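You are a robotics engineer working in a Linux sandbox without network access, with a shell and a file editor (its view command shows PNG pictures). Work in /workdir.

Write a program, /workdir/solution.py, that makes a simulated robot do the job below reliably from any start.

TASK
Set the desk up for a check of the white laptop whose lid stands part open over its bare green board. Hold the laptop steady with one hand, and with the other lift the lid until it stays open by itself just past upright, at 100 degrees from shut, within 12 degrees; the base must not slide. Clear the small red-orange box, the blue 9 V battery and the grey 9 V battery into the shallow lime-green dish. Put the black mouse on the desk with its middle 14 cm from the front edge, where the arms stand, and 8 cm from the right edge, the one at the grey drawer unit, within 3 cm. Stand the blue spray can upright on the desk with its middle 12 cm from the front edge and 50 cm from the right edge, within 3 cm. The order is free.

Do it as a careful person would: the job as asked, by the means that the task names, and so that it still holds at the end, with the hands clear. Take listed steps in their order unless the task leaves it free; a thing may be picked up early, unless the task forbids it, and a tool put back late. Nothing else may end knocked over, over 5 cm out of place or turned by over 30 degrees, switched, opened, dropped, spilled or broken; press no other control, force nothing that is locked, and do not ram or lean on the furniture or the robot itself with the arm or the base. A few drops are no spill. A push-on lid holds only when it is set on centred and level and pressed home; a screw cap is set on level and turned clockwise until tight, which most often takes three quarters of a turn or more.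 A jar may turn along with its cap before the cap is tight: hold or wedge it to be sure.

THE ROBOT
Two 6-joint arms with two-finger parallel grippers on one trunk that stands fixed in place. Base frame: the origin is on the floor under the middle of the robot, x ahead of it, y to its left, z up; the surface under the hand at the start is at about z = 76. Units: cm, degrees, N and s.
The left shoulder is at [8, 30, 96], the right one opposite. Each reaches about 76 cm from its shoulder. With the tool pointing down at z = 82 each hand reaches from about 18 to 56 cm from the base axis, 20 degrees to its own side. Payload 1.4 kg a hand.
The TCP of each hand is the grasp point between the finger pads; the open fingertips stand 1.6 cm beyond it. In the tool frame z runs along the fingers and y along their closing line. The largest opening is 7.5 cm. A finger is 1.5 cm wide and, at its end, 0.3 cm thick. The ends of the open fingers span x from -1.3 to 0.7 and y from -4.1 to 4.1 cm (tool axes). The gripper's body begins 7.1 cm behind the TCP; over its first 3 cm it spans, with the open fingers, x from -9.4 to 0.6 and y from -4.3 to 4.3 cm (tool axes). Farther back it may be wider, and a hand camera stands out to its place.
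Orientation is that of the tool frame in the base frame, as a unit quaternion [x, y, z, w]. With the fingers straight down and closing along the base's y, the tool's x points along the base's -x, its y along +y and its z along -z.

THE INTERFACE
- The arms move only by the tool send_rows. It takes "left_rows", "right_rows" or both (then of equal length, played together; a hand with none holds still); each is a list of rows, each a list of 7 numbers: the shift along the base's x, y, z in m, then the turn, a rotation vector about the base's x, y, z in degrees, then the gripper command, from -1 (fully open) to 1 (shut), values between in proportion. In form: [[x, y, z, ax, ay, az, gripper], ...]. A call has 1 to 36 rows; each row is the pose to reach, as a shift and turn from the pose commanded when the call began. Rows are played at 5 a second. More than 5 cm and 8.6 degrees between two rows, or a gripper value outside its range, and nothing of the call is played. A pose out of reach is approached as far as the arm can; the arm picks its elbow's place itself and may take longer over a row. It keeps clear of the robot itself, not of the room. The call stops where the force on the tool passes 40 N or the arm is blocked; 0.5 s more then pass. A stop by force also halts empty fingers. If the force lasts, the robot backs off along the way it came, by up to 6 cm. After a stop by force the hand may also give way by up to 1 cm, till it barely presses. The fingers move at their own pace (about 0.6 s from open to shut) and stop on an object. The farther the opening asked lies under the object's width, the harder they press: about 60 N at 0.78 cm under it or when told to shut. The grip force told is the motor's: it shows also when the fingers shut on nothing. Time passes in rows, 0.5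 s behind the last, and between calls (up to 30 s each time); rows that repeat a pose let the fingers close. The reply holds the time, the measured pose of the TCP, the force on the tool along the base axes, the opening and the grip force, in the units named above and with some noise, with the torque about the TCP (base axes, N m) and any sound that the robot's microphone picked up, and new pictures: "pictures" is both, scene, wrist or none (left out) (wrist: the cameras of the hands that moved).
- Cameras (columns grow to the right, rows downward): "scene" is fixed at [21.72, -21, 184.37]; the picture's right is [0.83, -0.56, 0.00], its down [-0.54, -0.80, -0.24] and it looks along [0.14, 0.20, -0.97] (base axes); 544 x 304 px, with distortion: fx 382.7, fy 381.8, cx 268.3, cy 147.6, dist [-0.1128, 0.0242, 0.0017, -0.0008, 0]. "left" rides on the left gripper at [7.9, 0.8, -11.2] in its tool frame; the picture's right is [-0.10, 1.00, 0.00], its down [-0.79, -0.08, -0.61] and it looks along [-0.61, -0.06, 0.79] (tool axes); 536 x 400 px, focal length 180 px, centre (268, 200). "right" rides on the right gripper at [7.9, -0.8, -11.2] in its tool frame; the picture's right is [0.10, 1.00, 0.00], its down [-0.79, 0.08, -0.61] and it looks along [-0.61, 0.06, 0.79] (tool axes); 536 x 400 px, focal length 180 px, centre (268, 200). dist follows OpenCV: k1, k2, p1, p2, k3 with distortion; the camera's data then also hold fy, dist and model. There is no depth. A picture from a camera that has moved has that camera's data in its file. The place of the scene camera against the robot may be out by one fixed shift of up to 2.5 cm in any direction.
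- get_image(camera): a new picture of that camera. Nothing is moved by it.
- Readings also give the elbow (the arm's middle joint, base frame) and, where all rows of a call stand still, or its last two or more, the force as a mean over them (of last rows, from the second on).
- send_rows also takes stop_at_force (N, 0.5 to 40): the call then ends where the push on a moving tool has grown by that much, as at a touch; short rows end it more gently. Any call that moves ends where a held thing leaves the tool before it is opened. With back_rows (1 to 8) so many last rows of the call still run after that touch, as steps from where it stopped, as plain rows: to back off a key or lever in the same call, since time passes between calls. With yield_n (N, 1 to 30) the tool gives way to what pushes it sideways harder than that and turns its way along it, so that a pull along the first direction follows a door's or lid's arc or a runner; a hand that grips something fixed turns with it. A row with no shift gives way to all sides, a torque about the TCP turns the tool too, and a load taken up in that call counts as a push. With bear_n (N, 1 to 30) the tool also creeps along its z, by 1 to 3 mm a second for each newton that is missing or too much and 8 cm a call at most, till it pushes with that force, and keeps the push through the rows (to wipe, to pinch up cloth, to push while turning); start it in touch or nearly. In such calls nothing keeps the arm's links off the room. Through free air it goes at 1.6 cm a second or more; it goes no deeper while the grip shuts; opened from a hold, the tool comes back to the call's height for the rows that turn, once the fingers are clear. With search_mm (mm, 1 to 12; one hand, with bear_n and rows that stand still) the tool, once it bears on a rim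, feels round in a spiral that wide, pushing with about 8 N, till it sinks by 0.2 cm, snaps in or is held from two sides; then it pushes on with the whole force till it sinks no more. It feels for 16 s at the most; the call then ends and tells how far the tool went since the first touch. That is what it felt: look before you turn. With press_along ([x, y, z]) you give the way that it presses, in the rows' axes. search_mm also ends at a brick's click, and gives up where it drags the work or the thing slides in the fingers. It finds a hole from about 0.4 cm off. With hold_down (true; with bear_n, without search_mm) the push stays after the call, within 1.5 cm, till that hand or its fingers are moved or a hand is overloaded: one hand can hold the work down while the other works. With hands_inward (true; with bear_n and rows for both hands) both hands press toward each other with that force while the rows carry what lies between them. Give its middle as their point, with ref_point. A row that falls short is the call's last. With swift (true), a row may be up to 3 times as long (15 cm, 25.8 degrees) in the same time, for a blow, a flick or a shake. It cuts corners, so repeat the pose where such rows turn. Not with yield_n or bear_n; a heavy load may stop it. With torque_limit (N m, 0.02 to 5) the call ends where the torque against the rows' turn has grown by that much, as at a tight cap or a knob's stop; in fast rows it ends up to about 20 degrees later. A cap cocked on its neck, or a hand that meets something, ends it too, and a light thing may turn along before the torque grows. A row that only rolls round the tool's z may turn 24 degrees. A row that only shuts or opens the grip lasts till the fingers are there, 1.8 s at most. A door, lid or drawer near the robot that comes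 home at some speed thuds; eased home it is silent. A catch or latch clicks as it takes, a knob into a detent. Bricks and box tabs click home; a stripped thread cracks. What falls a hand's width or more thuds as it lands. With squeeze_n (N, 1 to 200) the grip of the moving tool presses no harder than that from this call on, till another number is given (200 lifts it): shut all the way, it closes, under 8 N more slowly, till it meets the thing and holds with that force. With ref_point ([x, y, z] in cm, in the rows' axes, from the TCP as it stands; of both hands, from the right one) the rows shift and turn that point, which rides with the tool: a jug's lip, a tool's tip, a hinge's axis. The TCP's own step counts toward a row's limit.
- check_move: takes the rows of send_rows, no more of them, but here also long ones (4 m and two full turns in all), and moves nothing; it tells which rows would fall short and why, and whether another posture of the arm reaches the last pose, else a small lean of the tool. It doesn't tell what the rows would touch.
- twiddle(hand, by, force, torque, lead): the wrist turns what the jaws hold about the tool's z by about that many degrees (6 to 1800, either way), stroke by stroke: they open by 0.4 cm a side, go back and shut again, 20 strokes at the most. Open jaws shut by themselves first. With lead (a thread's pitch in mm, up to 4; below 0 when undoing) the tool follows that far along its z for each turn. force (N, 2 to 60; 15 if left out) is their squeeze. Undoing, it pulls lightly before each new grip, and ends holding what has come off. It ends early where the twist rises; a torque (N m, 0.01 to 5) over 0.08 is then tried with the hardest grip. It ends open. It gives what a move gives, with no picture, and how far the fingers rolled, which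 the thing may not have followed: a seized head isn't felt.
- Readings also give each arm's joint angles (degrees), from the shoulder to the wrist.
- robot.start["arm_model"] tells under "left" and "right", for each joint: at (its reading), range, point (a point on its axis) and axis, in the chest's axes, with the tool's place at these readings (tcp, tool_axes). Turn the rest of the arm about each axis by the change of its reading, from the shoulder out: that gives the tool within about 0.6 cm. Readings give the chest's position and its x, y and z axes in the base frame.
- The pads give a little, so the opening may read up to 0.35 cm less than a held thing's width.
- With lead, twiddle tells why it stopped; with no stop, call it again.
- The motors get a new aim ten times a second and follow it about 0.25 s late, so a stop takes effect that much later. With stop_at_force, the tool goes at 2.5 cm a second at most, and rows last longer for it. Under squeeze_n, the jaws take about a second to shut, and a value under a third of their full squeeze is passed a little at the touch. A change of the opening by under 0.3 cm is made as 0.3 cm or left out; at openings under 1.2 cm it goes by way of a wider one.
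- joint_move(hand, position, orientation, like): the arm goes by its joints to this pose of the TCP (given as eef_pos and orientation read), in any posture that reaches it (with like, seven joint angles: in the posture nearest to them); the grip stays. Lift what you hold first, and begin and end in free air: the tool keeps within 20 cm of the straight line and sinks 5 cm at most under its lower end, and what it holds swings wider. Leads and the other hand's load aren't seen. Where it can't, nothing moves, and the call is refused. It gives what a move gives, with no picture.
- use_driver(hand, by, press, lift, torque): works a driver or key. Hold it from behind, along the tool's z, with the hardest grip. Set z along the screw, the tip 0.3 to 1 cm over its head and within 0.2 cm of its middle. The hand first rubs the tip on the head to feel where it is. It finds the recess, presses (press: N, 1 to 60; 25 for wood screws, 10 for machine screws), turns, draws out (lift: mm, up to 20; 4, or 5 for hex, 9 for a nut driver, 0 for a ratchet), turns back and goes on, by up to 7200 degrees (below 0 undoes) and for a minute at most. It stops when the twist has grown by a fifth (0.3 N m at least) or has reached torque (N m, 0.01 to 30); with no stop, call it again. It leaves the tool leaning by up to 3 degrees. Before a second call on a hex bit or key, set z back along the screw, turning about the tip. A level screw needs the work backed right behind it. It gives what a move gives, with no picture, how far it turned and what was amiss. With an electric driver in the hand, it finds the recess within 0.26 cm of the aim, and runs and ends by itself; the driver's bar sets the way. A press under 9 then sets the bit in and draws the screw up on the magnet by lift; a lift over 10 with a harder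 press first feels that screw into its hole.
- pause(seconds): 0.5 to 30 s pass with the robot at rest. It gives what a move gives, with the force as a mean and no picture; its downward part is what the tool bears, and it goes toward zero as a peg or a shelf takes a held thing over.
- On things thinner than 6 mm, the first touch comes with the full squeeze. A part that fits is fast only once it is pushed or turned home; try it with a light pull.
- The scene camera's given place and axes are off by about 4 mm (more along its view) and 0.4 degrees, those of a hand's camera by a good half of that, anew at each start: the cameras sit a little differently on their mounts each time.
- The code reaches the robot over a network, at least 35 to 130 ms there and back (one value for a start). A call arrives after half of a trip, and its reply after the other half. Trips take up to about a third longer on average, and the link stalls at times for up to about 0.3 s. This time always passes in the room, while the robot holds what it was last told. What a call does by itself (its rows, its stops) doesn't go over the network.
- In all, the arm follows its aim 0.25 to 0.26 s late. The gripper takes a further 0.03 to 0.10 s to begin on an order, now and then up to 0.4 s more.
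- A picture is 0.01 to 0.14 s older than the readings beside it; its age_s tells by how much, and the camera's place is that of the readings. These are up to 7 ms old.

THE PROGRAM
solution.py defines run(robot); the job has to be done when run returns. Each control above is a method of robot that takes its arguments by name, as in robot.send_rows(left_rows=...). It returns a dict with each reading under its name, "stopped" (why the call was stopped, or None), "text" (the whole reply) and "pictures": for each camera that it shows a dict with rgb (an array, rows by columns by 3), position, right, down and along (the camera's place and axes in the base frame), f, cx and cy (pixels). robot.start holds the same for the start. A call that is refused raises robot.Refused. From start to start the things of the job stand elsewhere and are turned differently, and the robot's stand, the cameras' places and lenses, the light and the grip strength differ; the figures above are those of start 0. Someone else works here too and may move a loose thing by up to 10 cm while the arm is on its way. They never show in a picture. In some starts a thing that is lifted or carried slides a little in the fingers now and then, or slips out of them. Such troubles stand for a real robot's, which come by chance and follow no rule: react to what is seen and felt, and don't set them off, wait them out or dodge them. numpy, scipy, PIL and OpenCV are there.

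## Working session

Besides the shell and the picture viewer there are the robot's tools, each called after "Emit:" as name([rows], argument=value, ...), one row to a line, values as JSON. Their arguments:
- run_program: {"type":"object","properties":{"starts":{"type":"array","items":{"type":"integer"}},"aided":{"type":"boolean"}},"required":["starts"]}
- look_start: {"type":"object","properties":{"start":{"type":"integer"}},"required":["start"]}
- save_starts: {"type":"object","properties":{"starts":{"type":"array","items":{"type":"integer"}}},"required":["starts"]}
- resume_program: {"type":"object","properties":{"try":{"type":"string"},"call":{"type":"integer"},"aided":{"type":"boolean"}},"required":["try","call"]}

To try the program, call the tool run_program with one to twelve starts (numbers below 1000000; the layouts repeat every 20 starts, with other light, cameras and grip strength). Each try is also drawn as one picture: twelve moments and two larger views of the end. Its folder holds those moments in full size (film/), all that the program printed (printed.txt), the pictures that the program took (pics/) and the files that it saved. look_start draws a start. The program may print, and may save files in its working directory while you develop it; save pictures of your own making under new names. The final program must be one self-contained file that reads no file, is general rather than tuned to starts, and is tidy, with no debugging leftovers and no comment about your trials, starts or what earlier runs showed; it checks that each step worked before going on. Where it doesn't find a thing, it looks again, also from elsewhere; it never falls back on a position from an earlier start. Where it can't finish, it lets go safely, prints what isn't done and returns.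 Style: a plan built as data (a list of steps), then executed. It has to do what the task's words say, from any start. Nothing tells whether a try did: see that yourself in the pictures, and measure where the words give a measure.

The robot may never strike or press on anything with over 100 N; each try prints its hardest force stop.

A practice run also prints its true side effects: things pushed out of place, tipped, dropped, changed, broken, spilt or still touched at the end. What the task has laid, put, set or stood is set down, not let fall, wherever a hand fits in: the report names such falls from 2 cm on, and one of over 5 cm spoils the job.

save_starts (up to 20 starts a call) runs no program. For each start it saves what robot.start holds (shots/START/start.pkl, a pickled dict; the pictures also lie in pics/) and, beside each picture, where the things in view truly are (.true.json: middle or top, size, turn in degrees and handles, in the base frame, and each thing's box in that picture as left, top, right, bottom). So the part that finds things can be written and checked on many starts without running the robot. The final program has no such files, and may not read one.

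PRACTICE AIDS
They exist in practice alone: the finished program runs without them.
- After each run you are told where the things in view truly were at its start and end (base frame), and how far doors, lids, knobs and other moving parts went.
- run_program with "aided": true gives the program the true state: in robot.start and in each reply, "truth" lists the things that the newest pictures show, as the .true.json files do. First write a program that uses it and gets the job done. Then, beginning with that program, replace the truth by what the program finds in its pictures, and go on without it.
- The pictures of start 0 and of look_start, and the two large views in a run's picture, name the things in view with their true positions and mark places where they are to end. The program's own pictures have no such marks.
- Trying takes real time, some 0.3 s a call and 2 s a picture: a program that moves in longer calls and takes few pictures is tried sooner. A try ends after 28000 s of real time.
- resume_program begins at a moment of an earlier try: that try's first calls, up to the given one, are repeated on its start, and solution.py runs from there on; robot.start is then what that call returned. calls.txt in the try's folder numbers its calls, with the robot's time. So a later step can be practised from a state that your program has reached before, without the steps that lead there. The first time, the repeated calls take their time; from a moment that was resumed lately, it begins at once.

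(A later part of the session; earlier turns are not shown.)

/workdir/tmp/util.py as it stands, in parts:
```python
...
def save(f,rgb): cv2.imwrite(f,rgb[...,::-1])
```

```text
truly, at the start (base frame, cm): opened laptop middle [56.7, -14.3, 76.9], turned -100.0 degrees; laptop lid middle [61.1, -15.1, 85.7], turned to 55.0 degrees (shut 0.0, open 130.0); wireless mouse middle [23.6, -10.1, 77.5], turned 9.0 degrees; bare desk edge top [32.5, 36.0, 76.0], turned -90.0 degrees; small orange box middle [42.4, 12.3, 77.2], turned 53.0 degrees; green parts dish middle [31.4, 0.7, 76.9], turned 178.0 degrees; 9 V battery middle [50.1, 4.6, 78.4], turned 39.0 degrees; 9 V battery middle [41.5, -16.2, 78.4], turned -32.0 degrees; contact cleaner can middle [49.1, 17.7, 81.3], turned 63.0 degrees; spray button middle [48.9, 16.5, 87.7], slid to -0.0 (shut 0.0, open 0.2); old toothbrush middle [61.0, 20.7, 77.3], turned 37.0 degrees; touchpad bracket middle [59.8, 40.2, 76.2], turned -94.0 degrees; keyboard ribbon middle [66.8, 26.5, 77.2], its own corners [[61.8, 27.8, 76.5], [61.8, 25.4, 76.9], [71.8, 25.1, 77.0], [72.0, 27.5, 77.0]], 100% lying open; laptop fan middle [54.9, -4.8, 77.2], turned to 0.0 degrees (shut 0.0, open 360.0); woven work mat middle [72.3, 25.0, 76.1], turned -92.0 degrees; laptop top case middle [73.3, 27.9, 76.8], turned -93.0 degrees
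truly, at the end (base frame, cm): opened laptop middle [56.7, -14.2, 76.9], turned -100.0 degrees; laptop lid middle [67.2, -16.2, 87.1], turned to 96.7 degrees (shut 0.0, open 130.0); wireless mouse middle [33.7, -25.9, 77.5], turned 9.0 degrees; bare desk edge top [32.5, 36.0, 76.0], turned -90.0 degrees; small orange box middle [27.3, 0.5, 77.6], turned -176.0 degrees; green parts dish middle [31.4, 0.7, 76.9], turned 178.0 degrees; 9 V battery middle [31.4, -0.5, 78.8], turned 80.0 degrees; 9 V battery middle [35.6, 1.0, 78.8], turned -5.0 degrees; contact cleaner can middle [32.5, 15.3, 81.3], turned 68.0 degrees; spray button middle [32.4, 14.1, 87.7], slid to -0.0 (shut 0.0, open 0.2); touchpad bracket middle [59.8, 40.2, 76.2], turned -94.0 degrees; old toothbrush middle [61.0, 20.7, 77.3], turned 37.0 degrees; keyboard ribbon middle [66.8, 26.5, 77.2], its own corners [[61.8, 27.8, 76.5], [61.8, 25.4, 76.9], [71.8, 25.1, 77.0], [72.0, 27.5, 77.0]], 100% lying open
truly, parts that move: laptop lid turns from 0 (shut) to 130 (open) degrees: 55 at the start, 54.8 to 96.7 on the way, 96.7 at the end; spray button slides from 0 (shut) to 2 (open) mm: -0 at the start, -0 to -0 on the way, -0 at the end; laptop fan turns from 0 (shut) to 360 (open) degrees: 0 at the start, 0 to 0 on the way, -0 at the end; tape roll turns from 0 (shut) to 360 (open) degrees: -0 at the start, -0 to -0 on the way, -0 at the end
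Step: put the red-orange box into the dish
Step: put the grey battery into the dish
Step: stand the spray can 12 cm from the front edge and 50 cm from the right edge
Step: put the blue battery into the dish
Step: stand the mouse 14 cm from the front edge and 8 cm from the right edge
Step: hold the laptop and lift its lid to 100 degrees
Done: put the red-orange box into the dish
Done: put the blue battery into the dish
Done: put the grey battery into the dish
Done: stand the mouse 14 cm from the front edge and 8 cm from the right edge
Done: stand the spray can 12 cm from the front edge and 50 cm from the right edge
Done: hold the laptop and lift its lid to 100 degrees

start 76: the program ran to its end; ended at 409 s after 239 calls; force stops 0; side effects: none; picture: runs/039_start76/film.png
truly, at the start (base frame, cm): opened laptop middle [56.7, -14.3, 76.9], turned -100.0 degrees; laptop lid middle [61.1, -15.1, 85.7], turned to 55.0 degrees (shut 0.0, open 130.0); wireless mouse middle [24.7, -25.7, 77.5], turned 57.0 degrees; bare desk edge top [32.5, 36.0, 76.0], turned -90.0 degrees; small orange box middle [36.7, 20.7, 77.2], turned 45.0 degrees; green parts dish middle [33.6, -3.6, 76.9], turned 142.0 degrees; 9 V battery middle [44.2, 9.7, 78.4], turned 158.0 degrees; 9 V battery middle [42.3, -25.4, 78.4], turned 83.0 degrees; contact cleaner can middle [47.9, 22.5, 81.3], turned 22.0 degrees; spray button middle [47.0, 21.7, 87.7], slid to -0.0 (shut 0.0, open 0.2); touchpad bracket middle [59.8, 40.2, 76.2], turned -94.0 degrees; old toothbrush middle [61.0, 20.7, 77.3], turned 37.0 degrees; keyboard ribbon middle [66.8, 26.5, 77.2], its own corners [[61.8, 27.8, 76.5], [61.8, 25.4, 76.9], [71.8, 25.1, 77.0], [72.0, 27.5, 77.0]], 100%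 lying open; laptop fan middle [54.9, -4.8, 77.2], turned to 0.0 degrees (shut 0.0, open 360.0); woven work mat middle [72.3, 25.0, 76.1], turned -92.0 degrees; laptop top case middle [73.3, 27.9, 76.8], turned -93.0 degrees
truly, at the end (base frame, cm): opened laptop middle [56.6, -14.2, 76.9], turned -101.0 degrees; laptop lid middle [67.4, -16.2, 87.0], turned to 98.6 degrees (shut 0.0, open 130.0); wireless mouse middle [34.1, -26.3, 77.5], turned 56.0 degrees; bare desk edge top [32.5, 36.0, 76.0], turned -90.0 degrees; small orange box middle [36.2, -5.9, 77.6], turned 50.0 degrees; green parts dish middle [33.6, -3.6, 76.9], turned 142.0 degrees; 9 V battery middle [30.8, -1.9, 78.8], turned 145.0 degrees; 9 V battery middle [34.9, -1.5, 78.8], turned 146.0 degrees; contact cleaner can middle [32.3, 15.7, 81.3], turned 19.0 degrees; spray button middle [31.3, 14.9, 87.7], slid to -0.0 (shut 0.0, open 0.2); touchpad bracket middle [59.8, 40.2, 76.2], turned -94.0 degrees; old toothbrush middle [61.0, 20.7, 77.3], turned 37.0 degrees; keyboard ribbon middle [66.8, 26.5, 77.2], its own corners [[61.8, 27.8, 76.5], [61.8, 25.4, 76.9], [71.8, 25.1, 77.0], [72.0, 27.5, 77.0]], 100% lying open
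truly, parts that move: laptop lid turns from 0 (shut) to 130 (open) degrees: 55 at the start, 54.8 to 98.6 on the way, 98.6 at the end; spray button slides from 0 (shut) to 2 (open) mm: -0 at the start, -0 to -0 on the way, -0 at the end; laptop fan turns from 0 (shut) to 360 (open) degrees: 0 at the start, 0 to 0 on the way, -0 at the end; tape roll turns from 0 (shut) to 360 (open) degrees: -0 at the start, -0 to -0 on the way, -0 at the end
Step: put the red-orange box into the dish
Step: put the blue battery into the dish
Step: put the grey battery into the dish
Step: stand the mouse 14 cm from the front edge and 8 cm from the right edge
Trouble: the mouse has slipped out of the fingers
Step: stand the mouse 14 cm from the front edge and 8 cm from the right edge
Trouble: the mouse has slipped out of the fingers
Step: stand the mouse 14 cm from the front edge and 8 cm from the right edge
Step: stand the spray can 12 cm from the front edge and 50 cm from the right edge
Step: hold the laptop and lift its lid to 100 degrees
Done: put the red-orange box into the dish
Done: put the blue battery into the dish
Done: put the grey battery into the dish
Done: stand the mouse 14 cm from the front edge and 8 cm from the right edge
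Done: stand the spray can 12 cm from the front edge and 50 cm from the right edge
Done: hold the laptop and lift its lid to 100 degrees

start 77: the program ran to its end; ended at 337 s after 202 calls; force stops 0; side effects: none; picture: runs/039_start77/film.png
truly, at the start (base frame, cm): opened laptop middle [56.7, -9.3, 76.9], turned -100.0 degrees; laptop lid middle [61.1, -10.1, 85.7], turned to 55.0 degrees (shut 0.0, open 130.0); wireless mouse middle [36.0, -13.7, 77.5], turned -39.0 degrees; bare desk edge top [32.5, 41.0, 76.0], turned -90.0 degrees; small orange box middle [37.0, 21.4, 77.2], turned -37.0 degrees; green parts dish middle [25.4, 1.0, 76.9], turned 84.0 degrees; 9 V battery middle [51.2, 13.4, 78.4], turned -59.0 degrees; 9 V battery middle [42.3, -10.8, 78.4], turned -86.0 degrees; contact cleaner can middle [48.9, 24.1, 81.3], turned -6.0 degrees; spray button middle [47.7, 23.8, 87.7], slid to -0.0 (shut 0.0, open 0.2); old toothbrush middle [61.0, 25.7, 77.3], turned 37.0 degrees; touchpad bracket middle [59.8, 45.2, 76.2], turned -94.0 degrees; keyboard ribbon middle [66.8, 31.5, 77.2], its own corners [[61.8, 32.8, 76.5], [61.8, 30.4, 76.9], [71.8, 30.1, 77.0], [72.0, 32.5, 77.0]], 100% lying open; woven work mat middle [72.3, 30.0, 76.1], turned -92.0 degrees; laptop fan middle [54.9, 0.2, 77.2], turned to 0.0 degrees (shut 0.0, open 360.0); laptop top case middle [73.3, 32.9, 76.8], turned -93.0 degrees
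truly, at the end (base frame, cm): opened laptop middle [56.7, -9.2, 76.9], turned -100.0 degrees; laptop lid middle [67.4, -11.2, 87.1], turned to 98.3 degrees (shut 0.0, open 130.0); wireless mouse middle [34.1, -21.3, 77.5], turned -39.0 degrees; bare desk edge top [32.5, 41.0, 76.0], turned -90.0 degrees; small orange box middle [25.4, 4.2, 77.6], turned -10.0 degrees; green parts dish middle [25.4, 1.0, 76.9], turned 84.0 degrees; 9 V battery middle [24.8, -3.5, 78.8], turned 176.0 degrees; 9 V battery middle [25.4, -0.3, 78.8], turned 2.0 degrees; contact cleaner can middle [32.0, 20.5, 81.3], turned -6.0 degrees; spray button middle [30.8, 20.2, 87.7], slid to -0.0 (shut 0.0, open 0.2); old toothbrush middle [61.0, 25.7, 77.3], turned 37.0 degrees; touchpad bracket middle [59.8, 45.2, 76.2], turned -94.0 degrees; keyboard ribbon middle [66.8, 31.5, 77.2], its own corners [[61.8, 32.8, 76.5], [61.8, 30.4, 76.9], [71.8, 30.1, 77.0], [72.0, 32.5, 77.0]], 100% lying open
truly, parts that move: laptop lid turns from 0 (shut) to 130 (open) degrees: 55 at the start, 54.8 to 98.3 on the way, 98.3 at the end; spray button slides from 0 (shut) to 2 (open) mm: -0 at the start, -0 to -0 on the way, -0 at the end; laptop fan turns from 0 (shut) to 360 (open) degrees: 0 at the start, 0 to 0 on the way, 0 at the end; top grey unit drawer slides from 0 (shut) to 365 (open) mm: 0 at the start, 0 to 0 on the way, 0 at the end; tape roll turns from 0 (shut) to 360 (open) degrees: -0 at the start, -0 to -0 on the way, -0 at the end
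Step: put the blue battery into the dish
Step: put the red-orange box into the dish
Step: put the grey battery into the dish
Step: stand the mouse 14 cm from the front edge and 8 cm from the right edge
Step: stand the spray can 12 cm from the front edge and 50 cm from the right edge
Step: hold the laptop and lift its lid to 100 degrees
Done: put the red-orange box into the dish
Done: put the blue battery into the dish
Done: put the grey battery into the dish
Done: stand the mouse 14 cm from the front edge and 8 cm from the right edge
Done: stand the spray can 12 cm from the front edge and 50 cm from the right edge
Done: hold the laptop and lift its lid to 100 degrees

start 78: the program ran to its end; ended at 357 s after 208 calls; force stops 0; side effects: none; picture: runs/039_start78/film.png
truly, at the start (base frame, cm): opened laptop middle [56.7, -14.3, 76.9], turned -100.0 degrees; laptop lid middle [61.1, -15.1, 85.7], turned to 55.0 degrees (shut 0.0, open 130.0); wireless mouse middle [29.3, -15.9, 77.5], turned 133.0 degrees; bare desk edge top [32.5, 36.0, 76.0], turned -90.0 degrees; small orange box middle [28.2, 11.2, 77.2], turned 34.0 degrees; green parts dish middle [33.6, -3.7, 76.9], turned -9.0 degrees; 9 V battery middle [43.5, 14.9, 78.4], turned -42.0 degrees; 9 V battery middle [25.1, -23.1, 78.4], turned -60.0 degrees; contact cleaner can middle [46.8, 22.3, 81.3], turned 145.0 degrees; spray button middle [48.0, 22.0, 87.7], slid to -0.0 (shut 0.0, open 0.2); touchpad bracket middle [59.8, 40.2, 76.2], turned -94.0 degrees; old toothbrush middle [61.0, 20.7, 77.3], turned 37.0 degrees; keyboard ribbon middle [66.8, 26.5, 77.2], its own corners [[61.8, 27.8, 76.5], [61.8, 25.4, 76.9], [71.8, 25.1, 77.0], [72.0, 27.5, 77.0]], 100%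 lying open; laptop fan middle [54.9, -4.8, 77.2], turned to 0.0 degrees (shut 0.0, open 360.0); woven work mat middle [72.3, 25.0, 76.1], turned -92.0 degrees; laptop top case middle [73.3, 27.9, 76.8], turned -93.0 degrees
truly, at the end (base frame, cm): opened laptop middle [56.7, -14.2, 76.9], turned -100.0 degrees; laptop lid middle [67.2, -16.2, 87.1], turned to 96.6 degrees (shut 0.0, open 130.0); wireless mouse middle [34.1, -26.0, 77.5], turned 133.0 degrees; bare desk edge top [32.5, 36.0, 76.0], turned -90.0 degrees; small orange box middle [37.9, -4.3, 77.6], turned -15.0 degrees; green parts dish middle [33.6, -3.7, 76.9], turned -9.0 degrees; 9 V battery middle [30.0, -3.3, 78.8], turned -11.0 degrees; 9 V battery middle [34.0, -3.9, 78.8], turned -15.0 degrees; contact cleaner can middle [32.9, 15.3, 81.3], turned 144.0 degrees; spray button middle [34.1, 15.0, 87.7], slid to -0.0 (shut 0.0, open 0.2); touchpad bracket middle [59.8, 40.2, 76.2], turned -94.0 degrees; old toothbrush middle [61.0, 20.7, 77.3], turned 37.0 degrees; keyboard ribbon middle [66.8, 26.5, 77.2], its own corners [[61.8, 27.8, 76.5], [61.8, 25.4, 76.9], [71.8, 25.1, 77.0], [72.0, 27.5, 77.0]], 100% lying open
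truly, parts that move: laptop lid turns from 0 (shut) to 130 (open) degrees: 55 at the start, 54.8 to 96.6 on the way, 96.6 at the end; spray button slides from 0 (shut) to 2 (open) mm: -0 at the start, -0 to -0 on the way, -0 at the end; laptop fan turns from 0 (shut) to 360 (open) degrees: 0 at the start, 0 to 0 on the way, -0 at the end; tape roll turns from 0 (shut) to 360 (open) degrees: -0 at the start, -0 to -0 on the way, -0 at the end
Step: put the red-orange box into the dish
Trouble: the red-orange box is no longer where it was
Step: put the red-orange box into the dish
Step: put the blue battery into the dish
Step: put the grey battery into the dish
Step: stand the mouse 14 cm from the front edge and 8 cm from the right edge
Step: stand the spray can 12 cm from the front edge and 50 cm from the right edge
Step: hold the laptop and lift its lid to 100 degrees
Done: put the red-orange box into the dish
Done: put the blue battery into the dish
Done: put the grey battery into the dish
Done: stand the mouse 14 cm from the front edge and 8 cm from the right edge
Done: stand the spray can 12 cm from the front edge and 50 cm from the right edge
Done: hold the laptop and lift its lid to 100 degrees

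start 79: the program ran to its end; ended at 351 s after 193 calls; force stops 0; side effects: none; picture: runs/039_start79/film.png
truly, at the start (base frame, cm): opened laptop middle [56.7, -9.3, 76.9], turned -100.0 degrees; laptop lid middle [61.1, -10.1, 85.7], turned to 55.0 degrees (shut 0.0, open 130.0); wireless mouse middle [23.5, -21.4, 77.5], turned -135.0 degrees; bare desk edge top [32.5, 41.0, 76.0], turned -90.0 degrees; small orange box middle [43.4, 28.8, 77.2], turned 160.0 degrees; green parts dish middle [27.0, 4.7, 76.9], turned 171.0 degrees; 9 V battery middle [45.5, 14.2, 78.4], turned 91.0 degrees; 9 V battery middle [27.4, -6.9, 78.4], turned -172.0 degrees; contact cleaner can middle [49.0, 25.6, 81.3], turned -11.0 degrees; spray button middle [47.8, 25.4, 87.7], slid to -0.0 (shut 0.0, open 0.2); old toothbrush middle [61.0, 25.7, 77.3], turned 37.0 degrees; touchpad bracket middle [59.8, 45.2, 76.2], turned -94.0 degrees; keyboard ribbon middle [66.8, 31.5, 77.2], its own corners [[61.8, 32.8, 76.5], [61.8, 30.4, 76.9], [71.8, 30.1, 77.0], [72.0, 32.5, 77.0]], 100% lying open; woven work mat middle [72.3, 30.0, 76.1], turned -92.0 degrees; laptop top case middle [73.3, 32.9, 76.8], turned -93.0 degrees; laptop fan middle [54.9, 0.2, 77.2], turned to 0.0 degrees (shut 0.0, open 360.0)
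truly, at the end (base frame, cm): opened laptop middle [56.7, -9.3, 76.9], turned -100.0 degrees; laptop lid middle [67.5, -11.3, 87.0], turned to 98.8 degrees (shut 0.0, open 130.0); wireless mouse middle [34.6, -21.1, 77.5], turned -136.0 degrees; bare desk edge top [32.5, 41.0, 76.0], turned -90.0 degrees; small orange box middle [27.9, 4.2, 77.6], turned 159.0 degrees; green parts dish middle [27.0, 4.7, 76.9], turned 171.0 degrees; 9 V battery middle [31.2, 3.5, 78.8], turned 175.0 degrees; 9 V battery middle [24.0, 5.0, 78.8], turned 169.0 degrees; contact cleaner can middle [33.0, 20.6, 81.3], turned -5.0 degrees; spray button middle [31.8, 20.3, 87.7], slid to -0.0 (shut 0.0, open 0.2); old toothbrush middle [61.0, 25.7, 77.3], turned 37.0 degrees; touchpad bracket middle [59.8, 45.2, 76.2], turned -94.0 degrees; keyboard ribbon middle [66.8, 31.5, 77.2], its own corners [[61.8, 32.8, 76.5], [61.8, 30.4, 76.9], [71.8, 30.1, 77.0], [72.0, 32.5, 77.0]], 100% lying open
truly, parts that move: laptop lid turns from 0 (shut) to 130 (open) degrees: 55 at the start, 54.8 to 98.8 on the way, 98.8 at the end; spray button slides from 0 (shut) to 2 (open) mm: -0 at the start, -0 to -0 on the way, -0 at the end; laptop fan turns from 0 (shut) to 360 (open) degrees: 0 at the start, 0 to 0 on the way, -0 at the end; top grey unit drawer slides from 0 (shut) to 365 (open) mm: 0 at the start, 0 to 0 on the way, 0 at the end; tape roll turns from 0 (shut) to 360 (open) degrees: -0 at the start, -0 to -0 on the way, -0 at the end
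Step: put the blue battery into the dish
Step: put the grey battery into the dish
Step: stand the mouse 14 cm from the front edge and 8 cm from the right edge
Step: stand the spray can 12 cm from the front edge and 50 cm from the right edge
Step: put the red-orange box into the dish
Step: hold the laptop and lift its lid to 100 degrees
Done: put the red-orange box into the dish
Done: put the blue battery into the dish
Done: put the grey battery into the dish
Done: stand the mouse 14 cm from the front edge and 8 cm from the right edge
Done: stand the spray can 12 cm from the front edge and 50 cm from the right edge
Done: hold the laptop and lift its lid to 100 degrees

start 80: the program ran to its end; ended at 336 s after 196 calls; force stops 0; side effects: none; picture: runs/039_start80/film.png
truly, at the start (base frame, cm): opened laptop middle [56.7, -14.3, 76.9], turned -100.0 degrees; laptop lid middle [61.1, -15.1, 85.7], turned to 55.0 degrees (shut 0.0, open 130.0); wireless mouse middle [23.6, -21.0, 77.5], turned -104.0 degrees; bare desk edge top [32.5, 36.0, 76.0], turned -90.0 degrees; small orange box middle [37.7, 11.1, 77.2], turned 172.0 degrees; green parts dish middle [27.3, -4.0, 76.9], turned 72.0 degrees; 9 V battery middle [46.3, 8.8, 78.4], turned -92.0 degrees; 9 V battery middle [42.0, -15.9, 78.4], turned -77.0 degrees; contact cleaner can middle [47.5, 21.3, 81.3], turned 63.0 degrees; spray button middle [47.4, 20.1, 87.7], slid to -0.0 (shut 0.0, open 0.2); touchpad bracket middle [59.8, 40.2, 76.2], turned -94.0 degrees; old toothbrush middle [61.0, 20.7, 77.3], turned 37.0 degrees; keyboard ribbon middle [66.8, 26.5, 77.2], its own corners [[61.8, 27.8, 76.5], [61.8, 25.4, 76.9], [71.8, 25.1, 77.0], [72.0, 27.5, 77.0]], 100%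 lying open; laptop fan middle [54.9, -4.8, 77.2], turned to 0.0 degrees (shut 0.0, open 360.0); woven work mat middle [72.3, 25.0, 76.1], turned -92.0 degrees; laptop top case middle [73.3, 27.9, 76.8], turned -93.0 degrees
truly, at the end (base frame, cm): opened laptop middle [56.7, -14.3, 76.9], turned -100.0 degrees; laptop lid middle [67.3, -16.2, 87.1], turned to 97.3 degrees (shut 0.0, open 130.0); wireless mouse middle [34.6, -25.9, 77.5], turned -104.0 degrees; bare desk edge top [32.5, 36.0, 76.0], turned -90.0 degrees; small orange box middle [28.5, -1.1, 77.6], turned 171.0 degrees; green parts dish middle [27.3, -4.0, 76.9], turned 72.0 degrees; 9 V battery middle [29.9, -4.6, 78.8], turned -126.0 degrees; 9 V battery middle [26.1, -7.5, 78.8], turned -105.0 degrees; contact cleaner can middle [32.5, 15.2, 81.3], turned 68.0 degrees; spray button middle [32.4, 14.0, 87.7], slid to -0.0 (shut 0.0, open 0.2); touchpad bracket middle [59.8, 40.2, 76.2], turned -94.0 degrees; old toothbrush middle [61.0, 20.7, 77.3], turned 37.0 degrees; keyboard ribbon middle [66.8, 26.5, 77.2], its own corners [[61.8, 27.8, 76.5], [61.8, 25.4, 76.9], [71.8, 25.1, 77.0], [72.0, 27.5, 77.0]], 100% lying open
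truly, parts that move: laptop lid turns from 0 (shut) to 130 (open) degrees: 55 at the start, 54.8 to 97.3 on the way, 97.3 at the end; spray button slides from 0 (shut) to 2 (open) mm: -0 at the start, -0 to -0 on the way, -0 at the end; laptop fan turns from 0 (shut) to 360 (open) degrees: 0 at the start, 0 to 0 on the way, -0 at the end; tape roll turns from 0 (shut) to 360 (open) degrees: -0 at the start, -0 to -0 on the way, -0 at the end
Step: put the red-orange box into the dish
Step: put the grey battery into the dish
Step: stand the mouse 14 cm from the front edge and 8 cm from the right edge
Step: stand the spray can 12 cm from the front edge and 50 cm from the right edge
Step: put the blue battery into the dish
Step: hold the laptop and lift its lid to 100 degrees
Done: put the red-orange box into the dish
Done: put the blue battery into the dish
Done: put the grey battery into the dish
Done: stand the mouse 14 cm from the front edge and 8 cm from the right edge
Done: stand the spray can 12 cm from the front edge and 50 cm from the right edge
Done: hold the laptop and lift its lid to 100 degrees

start 81: the program ran to its end; ended at 343 s after 203 calls; force stops 0; side effects: none; picture: runs/039_start81/film.png
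truly, at the start (base frame, cm): opened laptop middle [61.7, -9.3, 76.9], turned -100.0 degrees; laptop lid middle [66.1, -10.1, 85.7], turned to 55.0 degrees (shut 0.0, open 130.0); wireless mouse middle [29.7, -18.9, 77.5], turned -171.0 degrees; bare desk edge top [37.5, 41.0, 76.0], turned -90.0 degrees; small orange box middle [36.6, 13.8, 77.2], turned -135.0 degrees; green parts dish middle [34.8, 0.8, 76.9], turned -104.0 degrees; 9 V battery middle [59.3, 17.0, 78.4], turned 99.0 degrees; 9 V battery middle [47.0, -4.3, 78.4], turned -114.0 degrees; contact cleaner can middle [52.8, 27.8, 81.3], turned -30.0 degrees; spray button middle [51.6, 28.0, 87.7], slid to -0.0 (shut 0.0, open 0.2); old toothbrush middle [66.0, 25.7, 77.3], turned 37.0 degrees; touchpad bracket middle [64.8, 45.2, 76.2], turned -94.0 degrees; keyboard ribbon middle [71.8, 31.5, 77.2], its own corners [[66.8, 32.8, 76.5], [66.8, 30.4, 76.9], [76.8, 30.1, 77.0], [77.0, 32.5, 77.0]], 100% lying open; laptop fan middle [59.9, 0.2, 77.2], turned to 0.0 degrees (shut 0.0, open 360.0); woven work mat middle [77.3, 30.0, 76.1], turned -92.0 degrees; laptop top case middle [78.3, 32.9, 76.8], turned -93.0 degrees
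truly, at the end (base frame, cm): opened laptop middle [61.7, -9.2, 76.9], turned -100.0 degrees; laptop lid middle [72.2, -11.2, 87.1], turned to 97.0 degrees (shut 0.0, open 130.0); wireless mouse middle [39.0, -20.9, 77.5], turned -171.0 degrees; bare desk edge top [37.5, 41.0, 76.0], turned -90.0 degrees; small orange box middle [34.1, -2.8, 77.6], turned -106.0 degrees; green parts dish middle [34.8, 0.8, 76.9], turned -104.0 degrees; 9 V battery middle [34.9, 1.3, 78.8], turned 61.0 degrees; 9 V battery middle [35.9, 4.8, 78.8], turned -99.0 degrees; contact cleaner can middle [37.7, 20.2, 81.3], turned -38.0 degrees; spray button middle [36.5, 20.6, 87.7], slid to -0.0 (shut 0.0, open 0.2); touchpad bracket middle [64.8, 45.2, 76.2], turned -94.0 degrees; old toothbrush middle [66.0, 25.7, 77.3], turned 37.0 degrees
truly, parts that move: laptop lid turns from 0 (shut) to 130 (open) degrees: 55 at the start, 54.8 to 97 on the way, 97 at the end; spray button slides from 0 (shut) to 2 (open) mm: -0 at the start, -0 to -0 on the way, -0 at the end; laptop fan turns from 0 (shut) to 360 (open) degrees: 0 at the start, 0 to 0 on the way, 0 at the end; top grey unit drawer slides from 0 (shut) to 365 (open) mm: 0 at the start, 0 to 0 on the way, 0 at the end; tape roll turns from 0 (shut) to 360 (open) degrees: -0 at the start, -0 to -0 on the way, -0 at the end
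Step: put the red-orange box into the dish
Step: put the grey battery into the dish
Step: stand the mouse 14 cm from the front edge and 8 cm from the right edge
Step: stand the spray can 12 cm from the front edge and 50 cm from the right edge
Step: put the blue battery into the dish
Step: hold the laptop and lift its lid to 100 degrees
Done: put the red-orange box into the dish
Done: put the blue battery into the dish
Done: put the grey battery into the dish
Done: stand the mouse 14 cm from the front edge and 8 cm from the right edge
Done: stand the spray can 12 cm from the front edge and 50 cm from the right edge
Done: hold the laptop and lift its lid to 100 degrees

start 82: the program ran to its end; ended at 336 s after 201 calls; force stops 0; side effects: none; picture: runs/039_start82/film.png
truly, at the start (base frame, cm): opened laptop middle [61.7, -9.3, 76.9], turned -100.0 degrees; laptop lid middle [66.1, -10.1, 85.7], turned to 55.0 degrees (shut 0.0, open 130.0); wireless mouse middle [30.6, -15.6, 77.5], turned -48.0 degrees; bare desk edge top [37.5, 41.0, 76.0], turned -90.0 degrees; small orange box middle [40.0, 29.1, 77.2], turned -51.0 degrees; green parts dish middle [35.2, 4.3, 76.9], turned -79.0 degrees; 9 V battery middle [43.8, 22.9, 78.4], turned 178.0 degrees; 9 V battery middle [37.7, -14.3, 78.4], turned 98.0 degrees; contact cleaner can middle [53.1, 22.9, 81.3], turned -105.0 degrees; spray button middle [53.0, 24.1, 87.7], slid to -0.0 (shut 0.0, open 0.2); old toothbrush middle [66.0, 25.7, 77.3], turned 37.0 degrees; touchpad bracket middle [64.8, 45.2, 76.2], turned -94.0 degrees; keyboard ribbon middle [71.8, 31.5, 77.2], its own corners [[66.8, 32.8, 76.5], [66.8, 30.4, 76.9], [76.8, 30.1, 77.0], [77.0, 32.5, 77.0]], 100%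 lying open; laptop fan middle [59.9, 0.2, 77.2], turned to 0.0 degrees (shut 0.0, open 360.0); woven work mat middle [77.3, 30.0, 76.1], turned -92.0 degrees; red precision screwdriver middle [74.1, 17.9, 76.9], turned 86.0 degrees
truly, at the end (base frame, cm): opened laptop middle [61.7, -9.3, 76.9], turned -100.0 degrees; laptop lid middle [72.4, -11.2, 87.1], turned to 97.8 degrees (shut 0.0, open 130.0); wireless mouse middle [39.3, -21.0, 77.5], turned -48.0 degrees; bare desk edge top [37.5, 41.0, 76.0], turned -90.0 degrees; small orange box middle [34.3, 8.1, 77.6], turned -81.0 degrees; green parts dish middle [35.2, 4.3, 76.9], turned -79.0 degrees; 9 V battery middle [35.6, 0.1, 78.8], turned 101.0 degrees; 9 V battery middle [35.4, 4.5, 78.8], turned 179.0 degrees; contact cleaner can middle [36.7, 20.9, 81.3], turned -108.0 degrees; spray button middle [36.6, 22.2, 87.7], slid to -0.0 (shut 0.0, open 0.2); old toothbrush middle [66.0, 25.7, 77.3], turned 37.0 degrees; touchpad bracket middle [64.8, 45.2, 76.2], turned -94.0 degrees
truly, parts that move: laptop lid turns from 0 (shut) to 130 (open) degrees: 55 at the start, 54.8 to 97.8 on the way, 97.8 at the end; spray button slides from 0 (shut) to 2 (open) mm: -0 at the start, -0 to -0 on the way, -0 at the end; laptop fan turns from 0 (shut) to 360 (open) degrees: 0 at the start, 0 to 0 on the way, -0 at the end; tape roll turns from 0 (shut) to 360 (open) degrees: -0 at the start, -0 to -0 on the way, -0 at the end
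Step: put the red-orange box into the dish
Step: put the blue battery into the dish
Step: put the grey battery into the dish
Step: stand the mouse 14 cm from the front edge and 8 cm from the right edge
Step: stand the spray can 12 cm from the front edge and 50 cm from the right edge
Step: hold the laptop and lift its lid to 100 degrees
Done: put the red-orange box into the dish
Done: put the blue battery into the dish
Done: put the grey battery into the dish
Done: stand the mouse 14 cm from the front edge and 8 cm from the right edge
Done: stand the spray can 12 cm from the front edge and 50 cm from the right edge
Done: hold the laptop and lift its lid to 100 degrees

start 83: the program ran to its end; ended at 332 s after 193 calls; force stops 0; side effects: none; picture: runs/039_start83/film.png
truly, at the start (base frame, cm): opened laptop middle [51.7, -14.3, 76.9], turned -100.0 degrees; laptop lid middle [56.1, -15.1, 85.7], turned to 55.0 degrees (shut 0.0, open 130.0); wireless mouse middle [19.0, -11.7, 77.5], turned -73.0 degrees; bare desk edge top [27.5, 36.0, 76.0], turned -90.0 degrees; small orange box middle [35.2, 14.2, 77.2], turned -50.0 degrees; green parts dish middle [22.5, 3.3, 76.9], turned -168.0 degrees; 9 V battery middle [33.8, 4.5, 78.4], turned 165.0 degrees; 9 V battery middle [29.6, -6.6, 78.4], turned 13.0 degrees; contact cleaner can middle [41.9, 22.0, 81.3], turned 122.0 degrees; spray button middle [42.9, 21.2, 87.7], slid to -0.0 (shut 0.0, open 0.2); old toothbrush middle [56.0, 20.7, 77.3], turned 37.0 degrees; touchpad bracket middle [54.8, 40.2, 76.2], turned -94.0 degrees; keyboard ribbon middle [61.8, 26.5, 77.2], its own corners [[56.8, 27.8, 76.5], [56.8, 25.4, 76.9], [66.8, 25.1, 77.0], [67.0, 27.5, 77.0]], 100%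 lying open; woven work mat middle [67.3, 25.0, 76.1], turned -92.0 degrees; laptop top case middle [68.3, 27.9, 76.8], turned -93.0 degrees; laptop fan middle [49.9, -4.8, 77.2], turned to 0.0 degrees (shut 0.0, open 360.0)
truly, at the end (base frame, cm): opened laptop middle [51.7, -14.3, 76.9], turned -100.0 degrees; laptop lid middle [62.5, -16.3, 87.0], turned to 99.0 degrees (shut 0.0, open 130.0); wireless mouse middle [29.0, -25.7, 77.5], turned -71.0 degrees; bare desk edge top [27.5, 36.0, 76.0], turned -90.0 degrees; small orange box middle [26.5, 3.8, 77.6], turned 22.0 degrees; green parts dish middle [22.5, 3.3, 76.9], turned -168.0 degrees; 9 V battery middle [20.4, 2.2, 78.8], turned 180.0 degrees; 9 V battery middle [23.1, 3.8, 78.8], turned -75.0 degrees; contact cleaner can middle [27.3, 16.4, 81.3], turned 102.0 degrees; spray button middle [28.0, 15.3, 87.7], slid to -0.0 (shut 0.0, open 0.2); touchpad bracket middle [54.8, 40.2, 76.2], turned -94.0 degrees; old toothbrush middle [56.0, 20.7, 77.3], turned 37.0 degrees; keyboard ribbon middle [61.8, 26.5, 77.2], its own corners [[56.8, 27.8, 76.5], [56.8, 25.4, 76.9], [66.8, 25.1, 77.0], [67.0, 27.5, 77.0]], 100% lying open; laptop fan middle [49.9, -4.8, 77.2], turned to -0.0 degrees (shut 0.0, open 360.0); laptop top case middle [68.3, 27.9, 76.8], turned -93.0 degrees; woven work mat middle [67.3, 25.0, 76.1], turned -92.0 degrees
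truly, parts that move: laptop lid turns from 0 (shut) to 130 (open) degrees: 55 at the start, 54.8 to 99 on the way, 99 at the end; spray button slides from 0 (shut) to 2 (open) mm: -0 at the start, -0 to -0 on the way, -0 at the end; laptop fan turns from 0 (shut) to 360 (open) degrees: 0 at the start, 0 to 0 on the way, -0 at the end; tape roll turns from 0 (shut) to 360 (open) degrees: -0 at the start, -0 to -0 on the way, -0 at the end
Step: put the red-orange box into the dish
Step: put the blue battery into the dish
Step: put the grey battery into the dish
Step: stand the spray can 12 cm from the front edge and 50 cm from the right edge
Step: stand the mouse 14 cm from the front edge and 8 cm from the right edge
Step: hold the laptop and lift its lid to 100 degrees
Done: put the red-orange box into the dish
Done: put the blue battery into the dish
Done: put the grey battery into the dish
Done: stand the mouse 14 cm from the front edge and 8 cm from the right edge
Done: stand the spray can 12 cm from the front edge and 50 cm from the right edge
Done: hold the laptop and lift its lid to 100 degrees
```

```bash
cd /workdir && python3 - <<'E'
import numpy as np
# start: laptop0, laptop1, lid, mouse, can, dish, box, b1, b2
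D={72:((56.7,-9.3),(56.7,-9.3),98.1,(34.1,-21.3),(32.3,20.8),(35.6,-.4),(31.9,-1.1),(39.3,-.1),(35.4,-.5)),
73:((56.7,-14.3),(56.7,-14.3),96.9,(33.6,-25.7),(31.7,15.9),(33.2,1.7),(35.3,-1.7),(33.4,1.3),(30.6,4.8)),
74:((51.7,-9.3),(51.7,-9.3),98.9,(30,-21),(27.6,21.1),(25.8,5.1),(23.2,6.3),(26.4,4.8),(29.6,3.7)),
75:((56.7,-14.3),(56.7,-14.2),96.7,(33.7,-25.9),(32.5,15.3),(31.4,.7),(27.3,.5),(31.4,-.5),(35.6,1)),
76:((56.7,-14.3),(56.6,-14.2),98.6,(34.1,-26.3),(32.3,15.7),(33.6,-3.6),(36.2,-5.9),(30.8,-1.9),(34.9,-1.5)),
77:((56.7,-9.3),(56.7,-9.2),98.3,(34.1,-21.3),(32,20.5),(25.4,1),(25.4,4.2),(24.8,-3.5),(25.4,-.3)),
78:((56.7,-14.3),(56.7,-14.2),96.6,(34.1,-26),(32.9,15.3),(33.6,-3.7),(37.9,-4.3),(30,-3.3),(34,-3.9)),
79:((56.7,-9.3),(56.7,-9.3),98.8,(34.6,-21.1),(33,20.6),(27,4.7),(27.9,4.2),(31.2,3.5),(24,5)),
80:((56.7,-14.3),(56.7,-14.3),97.3,(34.6,-25.9),(32.5,15.2),(27.3,-4),(28.5,-1.1),(29.9,-4.6),(26.1,-7.5)),
81:((61.7,-9.3),(61.7,-9.2),97,(39,-20.9),(37.7,20.2),(34.8,.8),(34.1,-2.8),(34.9,1.3),(35.9,4.8)),
82:((61.7,-9.3),(61.7,-9.3),97.8,(39.3,-21),(36.7,20.9),(35.2,4.3),(34.3,8.1),(35.6,.1),(35.4,4.5)),
83:((51.7,-14.3),(51.7,-14.3),99,(29,-25.7),(27.3,16.4),(22.5,3.3),(26.5,3.8),(20.4,2.2),(23.1,3.8))}
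for s,(l0,l1,lid,m,c,d,*t) in D.items():
    o=np.array(l0)-(36.2,19.7)
    print(s,'base %.2f lid %.1f mouse %.1f can %.1f'%(np.hypot(*(np.array(l1)-l0)),lid,np.hypot(*(m-(o+(14,8)))),np.hypot(*(c-(o+(12,50))))),'dish',[round(float(np.hypot(*(np.array(x)-d))),1) for x in t])
E
ls runs/039_start76; cat runs/039_start76/printed.txt
```

```text
72 base 0.00 lid 98.1 mouse 0.5 can 0.3 dish [3.8, 3.7, 0.2]
73 base 0.00 lid 96.9 mouse 0.9 can 0.8 dish [4.0, 0.4, 4.0]
74 base 0.00 lid 98.9 mouse 0.5 can 0.1 dish [2.9, 0.7, 4.0]
75 base 0.10 lid 96.7 mouse 0.8 can 0.7 dish [4.1, 1.2, 4.2]
76 base 0.14 lid 98.6 mouse 0.5 can 0.4 dish [3.5, 3.3, 2.5]
77 base 0.10 lid 98.3 mouse 0.5 can 0.7 dish [3.2, 4.5, 1.3]
78 base 0.10 lid 96.6 mouse 0.4 can 0.8 dish [4.3, 3.6, 0.4]
79 base 0.00 lid 98.8 mouse 0.1 can 0.6 dish [1.0, 4.4, 3.0]
80 base 0.00 lid 97.3 mouse 0.1 can 0.8 dish [3.1, 2.7, 3.7]
81 base 0.10 lid 97.0 mouse 0.5 can 0.8 dish [3.7, 0.5, 4.1]
82 base 0.00 lid 97.8 mouse 0.2 can 0.8 dish [3.9, 4.2, 0.3]
83 base 0.00 lid 99.0 mouse 0.6 can 0.4 dish [4.0, 2.4, 0.8]
calls.txt
film
film.png
pics
printed.txt
solution.py
Step: put the red-orange box into the dish
Step: put the blue battery into the dish
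Step: put the grey battery into the dish
Step: stand the mouse 14 cm from the front edge and 8 cm from the right edge
Trouble: the mouse has slipped out of the fingers
Step: stand the mouse 14 cm from the front edge and 8 cm from the right edge
Trouble: the mouse has slipped out of the fingers
Step: stand the mouse 14 cm from the front edge and 8 cm from the right edge
Step: stand the spray can 12 cm from the front edge and 50 cm from the right edge
Step: hold the laptop and lift its lid to 100 degrees
Done: put the red-orange box into the dish
Done: put the blue battery into the dish
Done: put the grey battery into the dish
Done: stand the mouse 14 cm from the front edge and 8 cm from the right edge
Done: stand the spray can 12 cm from the front edge and 50 cm from the right edge
Done: hold the laptop and lift its lid to 100 degrees
```

View /workdir/runs/039_start76/film.png

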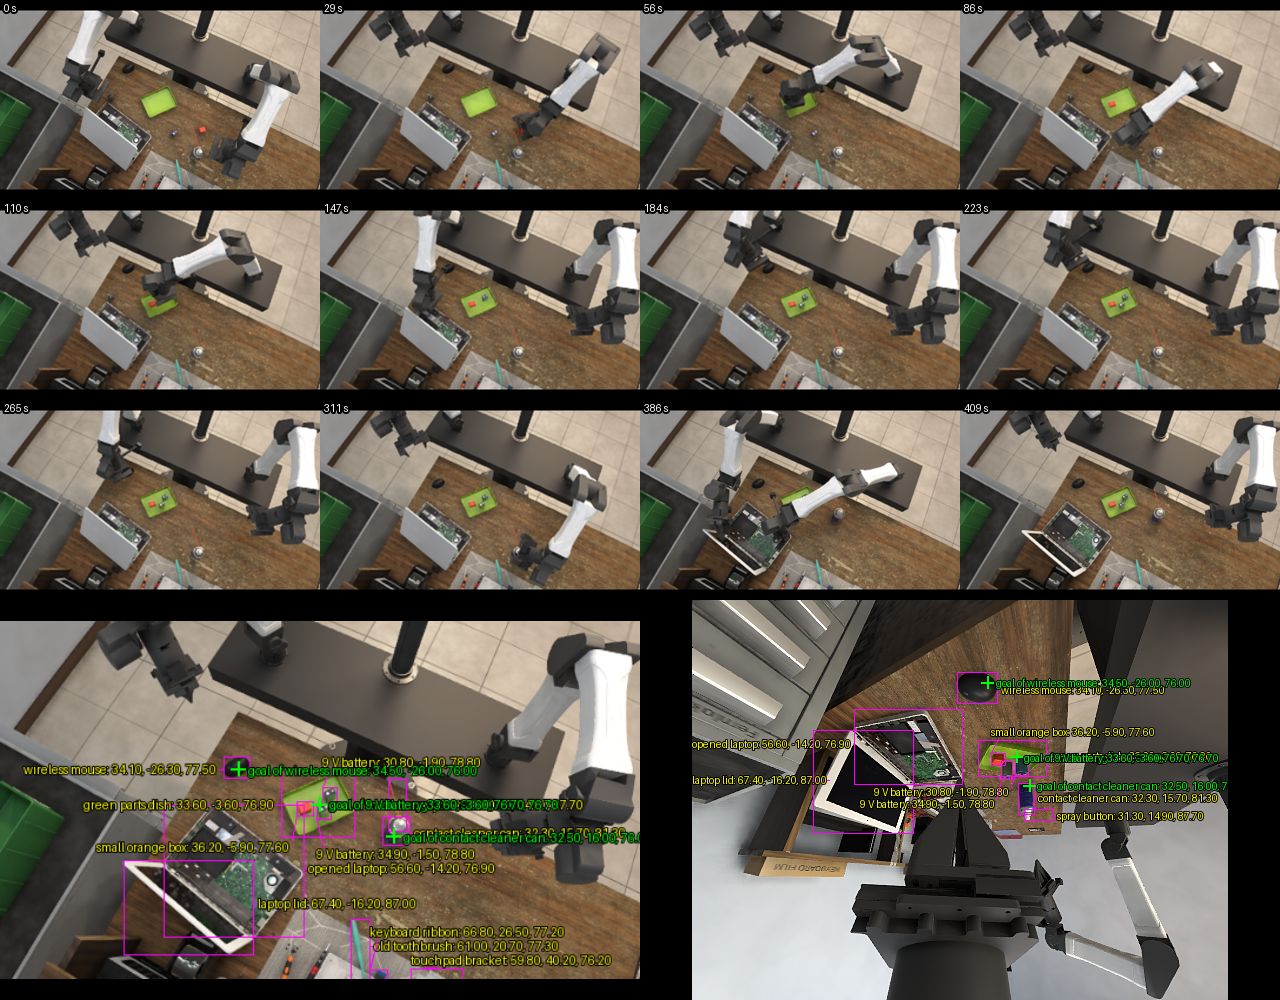

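```bash
cd /workdir && grep -n "" runs/039_start76/calls.txt | sed -n 98,170p | cut -c1-170; python3 - <<'E'
from PIL import Image, ImageDraw
import glob
W=Image.new('RGB',(3*544,4*304))
for i,s in enumerate(range(72,84)):
    f=sorted(glob.glob(f'runs/039_start{s}/film/*'))
    f=[x for x in f if x.endswith(('png','jpg'))]
    if i==0: print(f)
    g=sorted(glob.glob(f'runs/039_start{s}/pics/*scene*.png'))[-1]
    im=Image.open(g).convert('RGB'); ImageDraw.Draw(im).text((5,5),str(s),fill=(255,0,0))
    W.paste(im,((i%3)*544,(i//3)*304))
W.save('tmp/ends_039.png')
E
```

```text
98:98 160.2 s get_image
99:99 161.5 s send_rows
100:100 163.4 s send_rows
101:101 165.2 s send_rows
102:102 167.4 s send_rows
103:103 169.4 s send_rows
104:104 172.6 s send_rows
105:105 172.6 s get_image
106:106 172.7 s get_image
107:107 172.8 s get_image
108:108 183.8 s send_rows
109:109 183.8 s get_image
110:110 187.4 s send_rows
111:111 187.5 s get_image
112:112 190.1 s send_rows
113:113 192.1 s send_rows
114:114 193.1 s send_rows
115:115 196.0 s send_rows
116:116 196.1 s get_image
117:117 197.5 s send_rows
118:118 199.1 s send_rows
119:119 200.3 s send_rows
120:120 202.0 s send_rows
121:121 203.4 s send_rows
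122:122 205.6 s send_rows
123:123 211.2 s send_rows
124:124 211.3 s get_image
125:125 211.4 s get_image
126:126 211.5 s get_image
127:127 222.9 s send_rows
128:128 222.9 s get_image
129:129 226.5 s send_rows
130:130 226.6 s get_image
131:131 229.2 s send_rows
132:132 231.2 s send_rows
133:133 233.9 s send_rows
134:134 234.0 s get_image
135:135 235.4 s send_rows
136:136 235.4 s get_image
137:137 237.7 s send_rows
138:138 239.3 s send_rows
139:139 240.4 s send_rows
140:140 242.2 s send_rows
141:141 243.6 s send_rows
142:142 245.6 s send_rows
143:143 251.2 s send_rows
144:144 251.2 s get_image
145:145 251.3 s get_image
146:146 251.4 s get_image
147:147 261.2 s send_rows
148:148 261.2 s get_image
149:149 264.6 s send_rows
150:150 264.6 s get_image
151:151 267.3 s send_rows
152:152 269.2 s send_rows
153:153 272.0 s send_rows
154:154 272.1 s get_image
155:155 273.4 s send_rows
156:156 273.5 s get_image
157:157 275.8 s send_rows
158:158 275.8 s get_image
159:159 277.6 s send_rows
160:160 277.7 s get_image
161:161 278.9 s send_rows
162:162 280.2 s send_rows
163:163 281.8 s send_rows
164:164 283.0 s send_rows
165:165 284.8 s send_rows
166:166 286.3 s send_rows
167:167 288.7 s send_rows
168:168 294.1 s send_rows
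169:169 294.2 s get_image
170:170 294.3 s get_image
['runs/039_start72/film/00_0s.png', 'runs/039_start72/film/01_28s.png', 'runs/039_start72/film/02_48s.png', 'runs/039_start72/film/03_65s.png', 'runs/039_start72/film/04_93s.png', 'runs/039_start72/film/05_117s.png', 'runs/039_start72/film/06_142s.png', 'runs/039_start72/film/07_179s.png', 'runs/039_start72/film/08_217s.png', 'runs/039_start72/film/09_264s.png', 'runs/039_start72/film/10_306s.png', 'runs/039_start72/film/11_329s.png']
```

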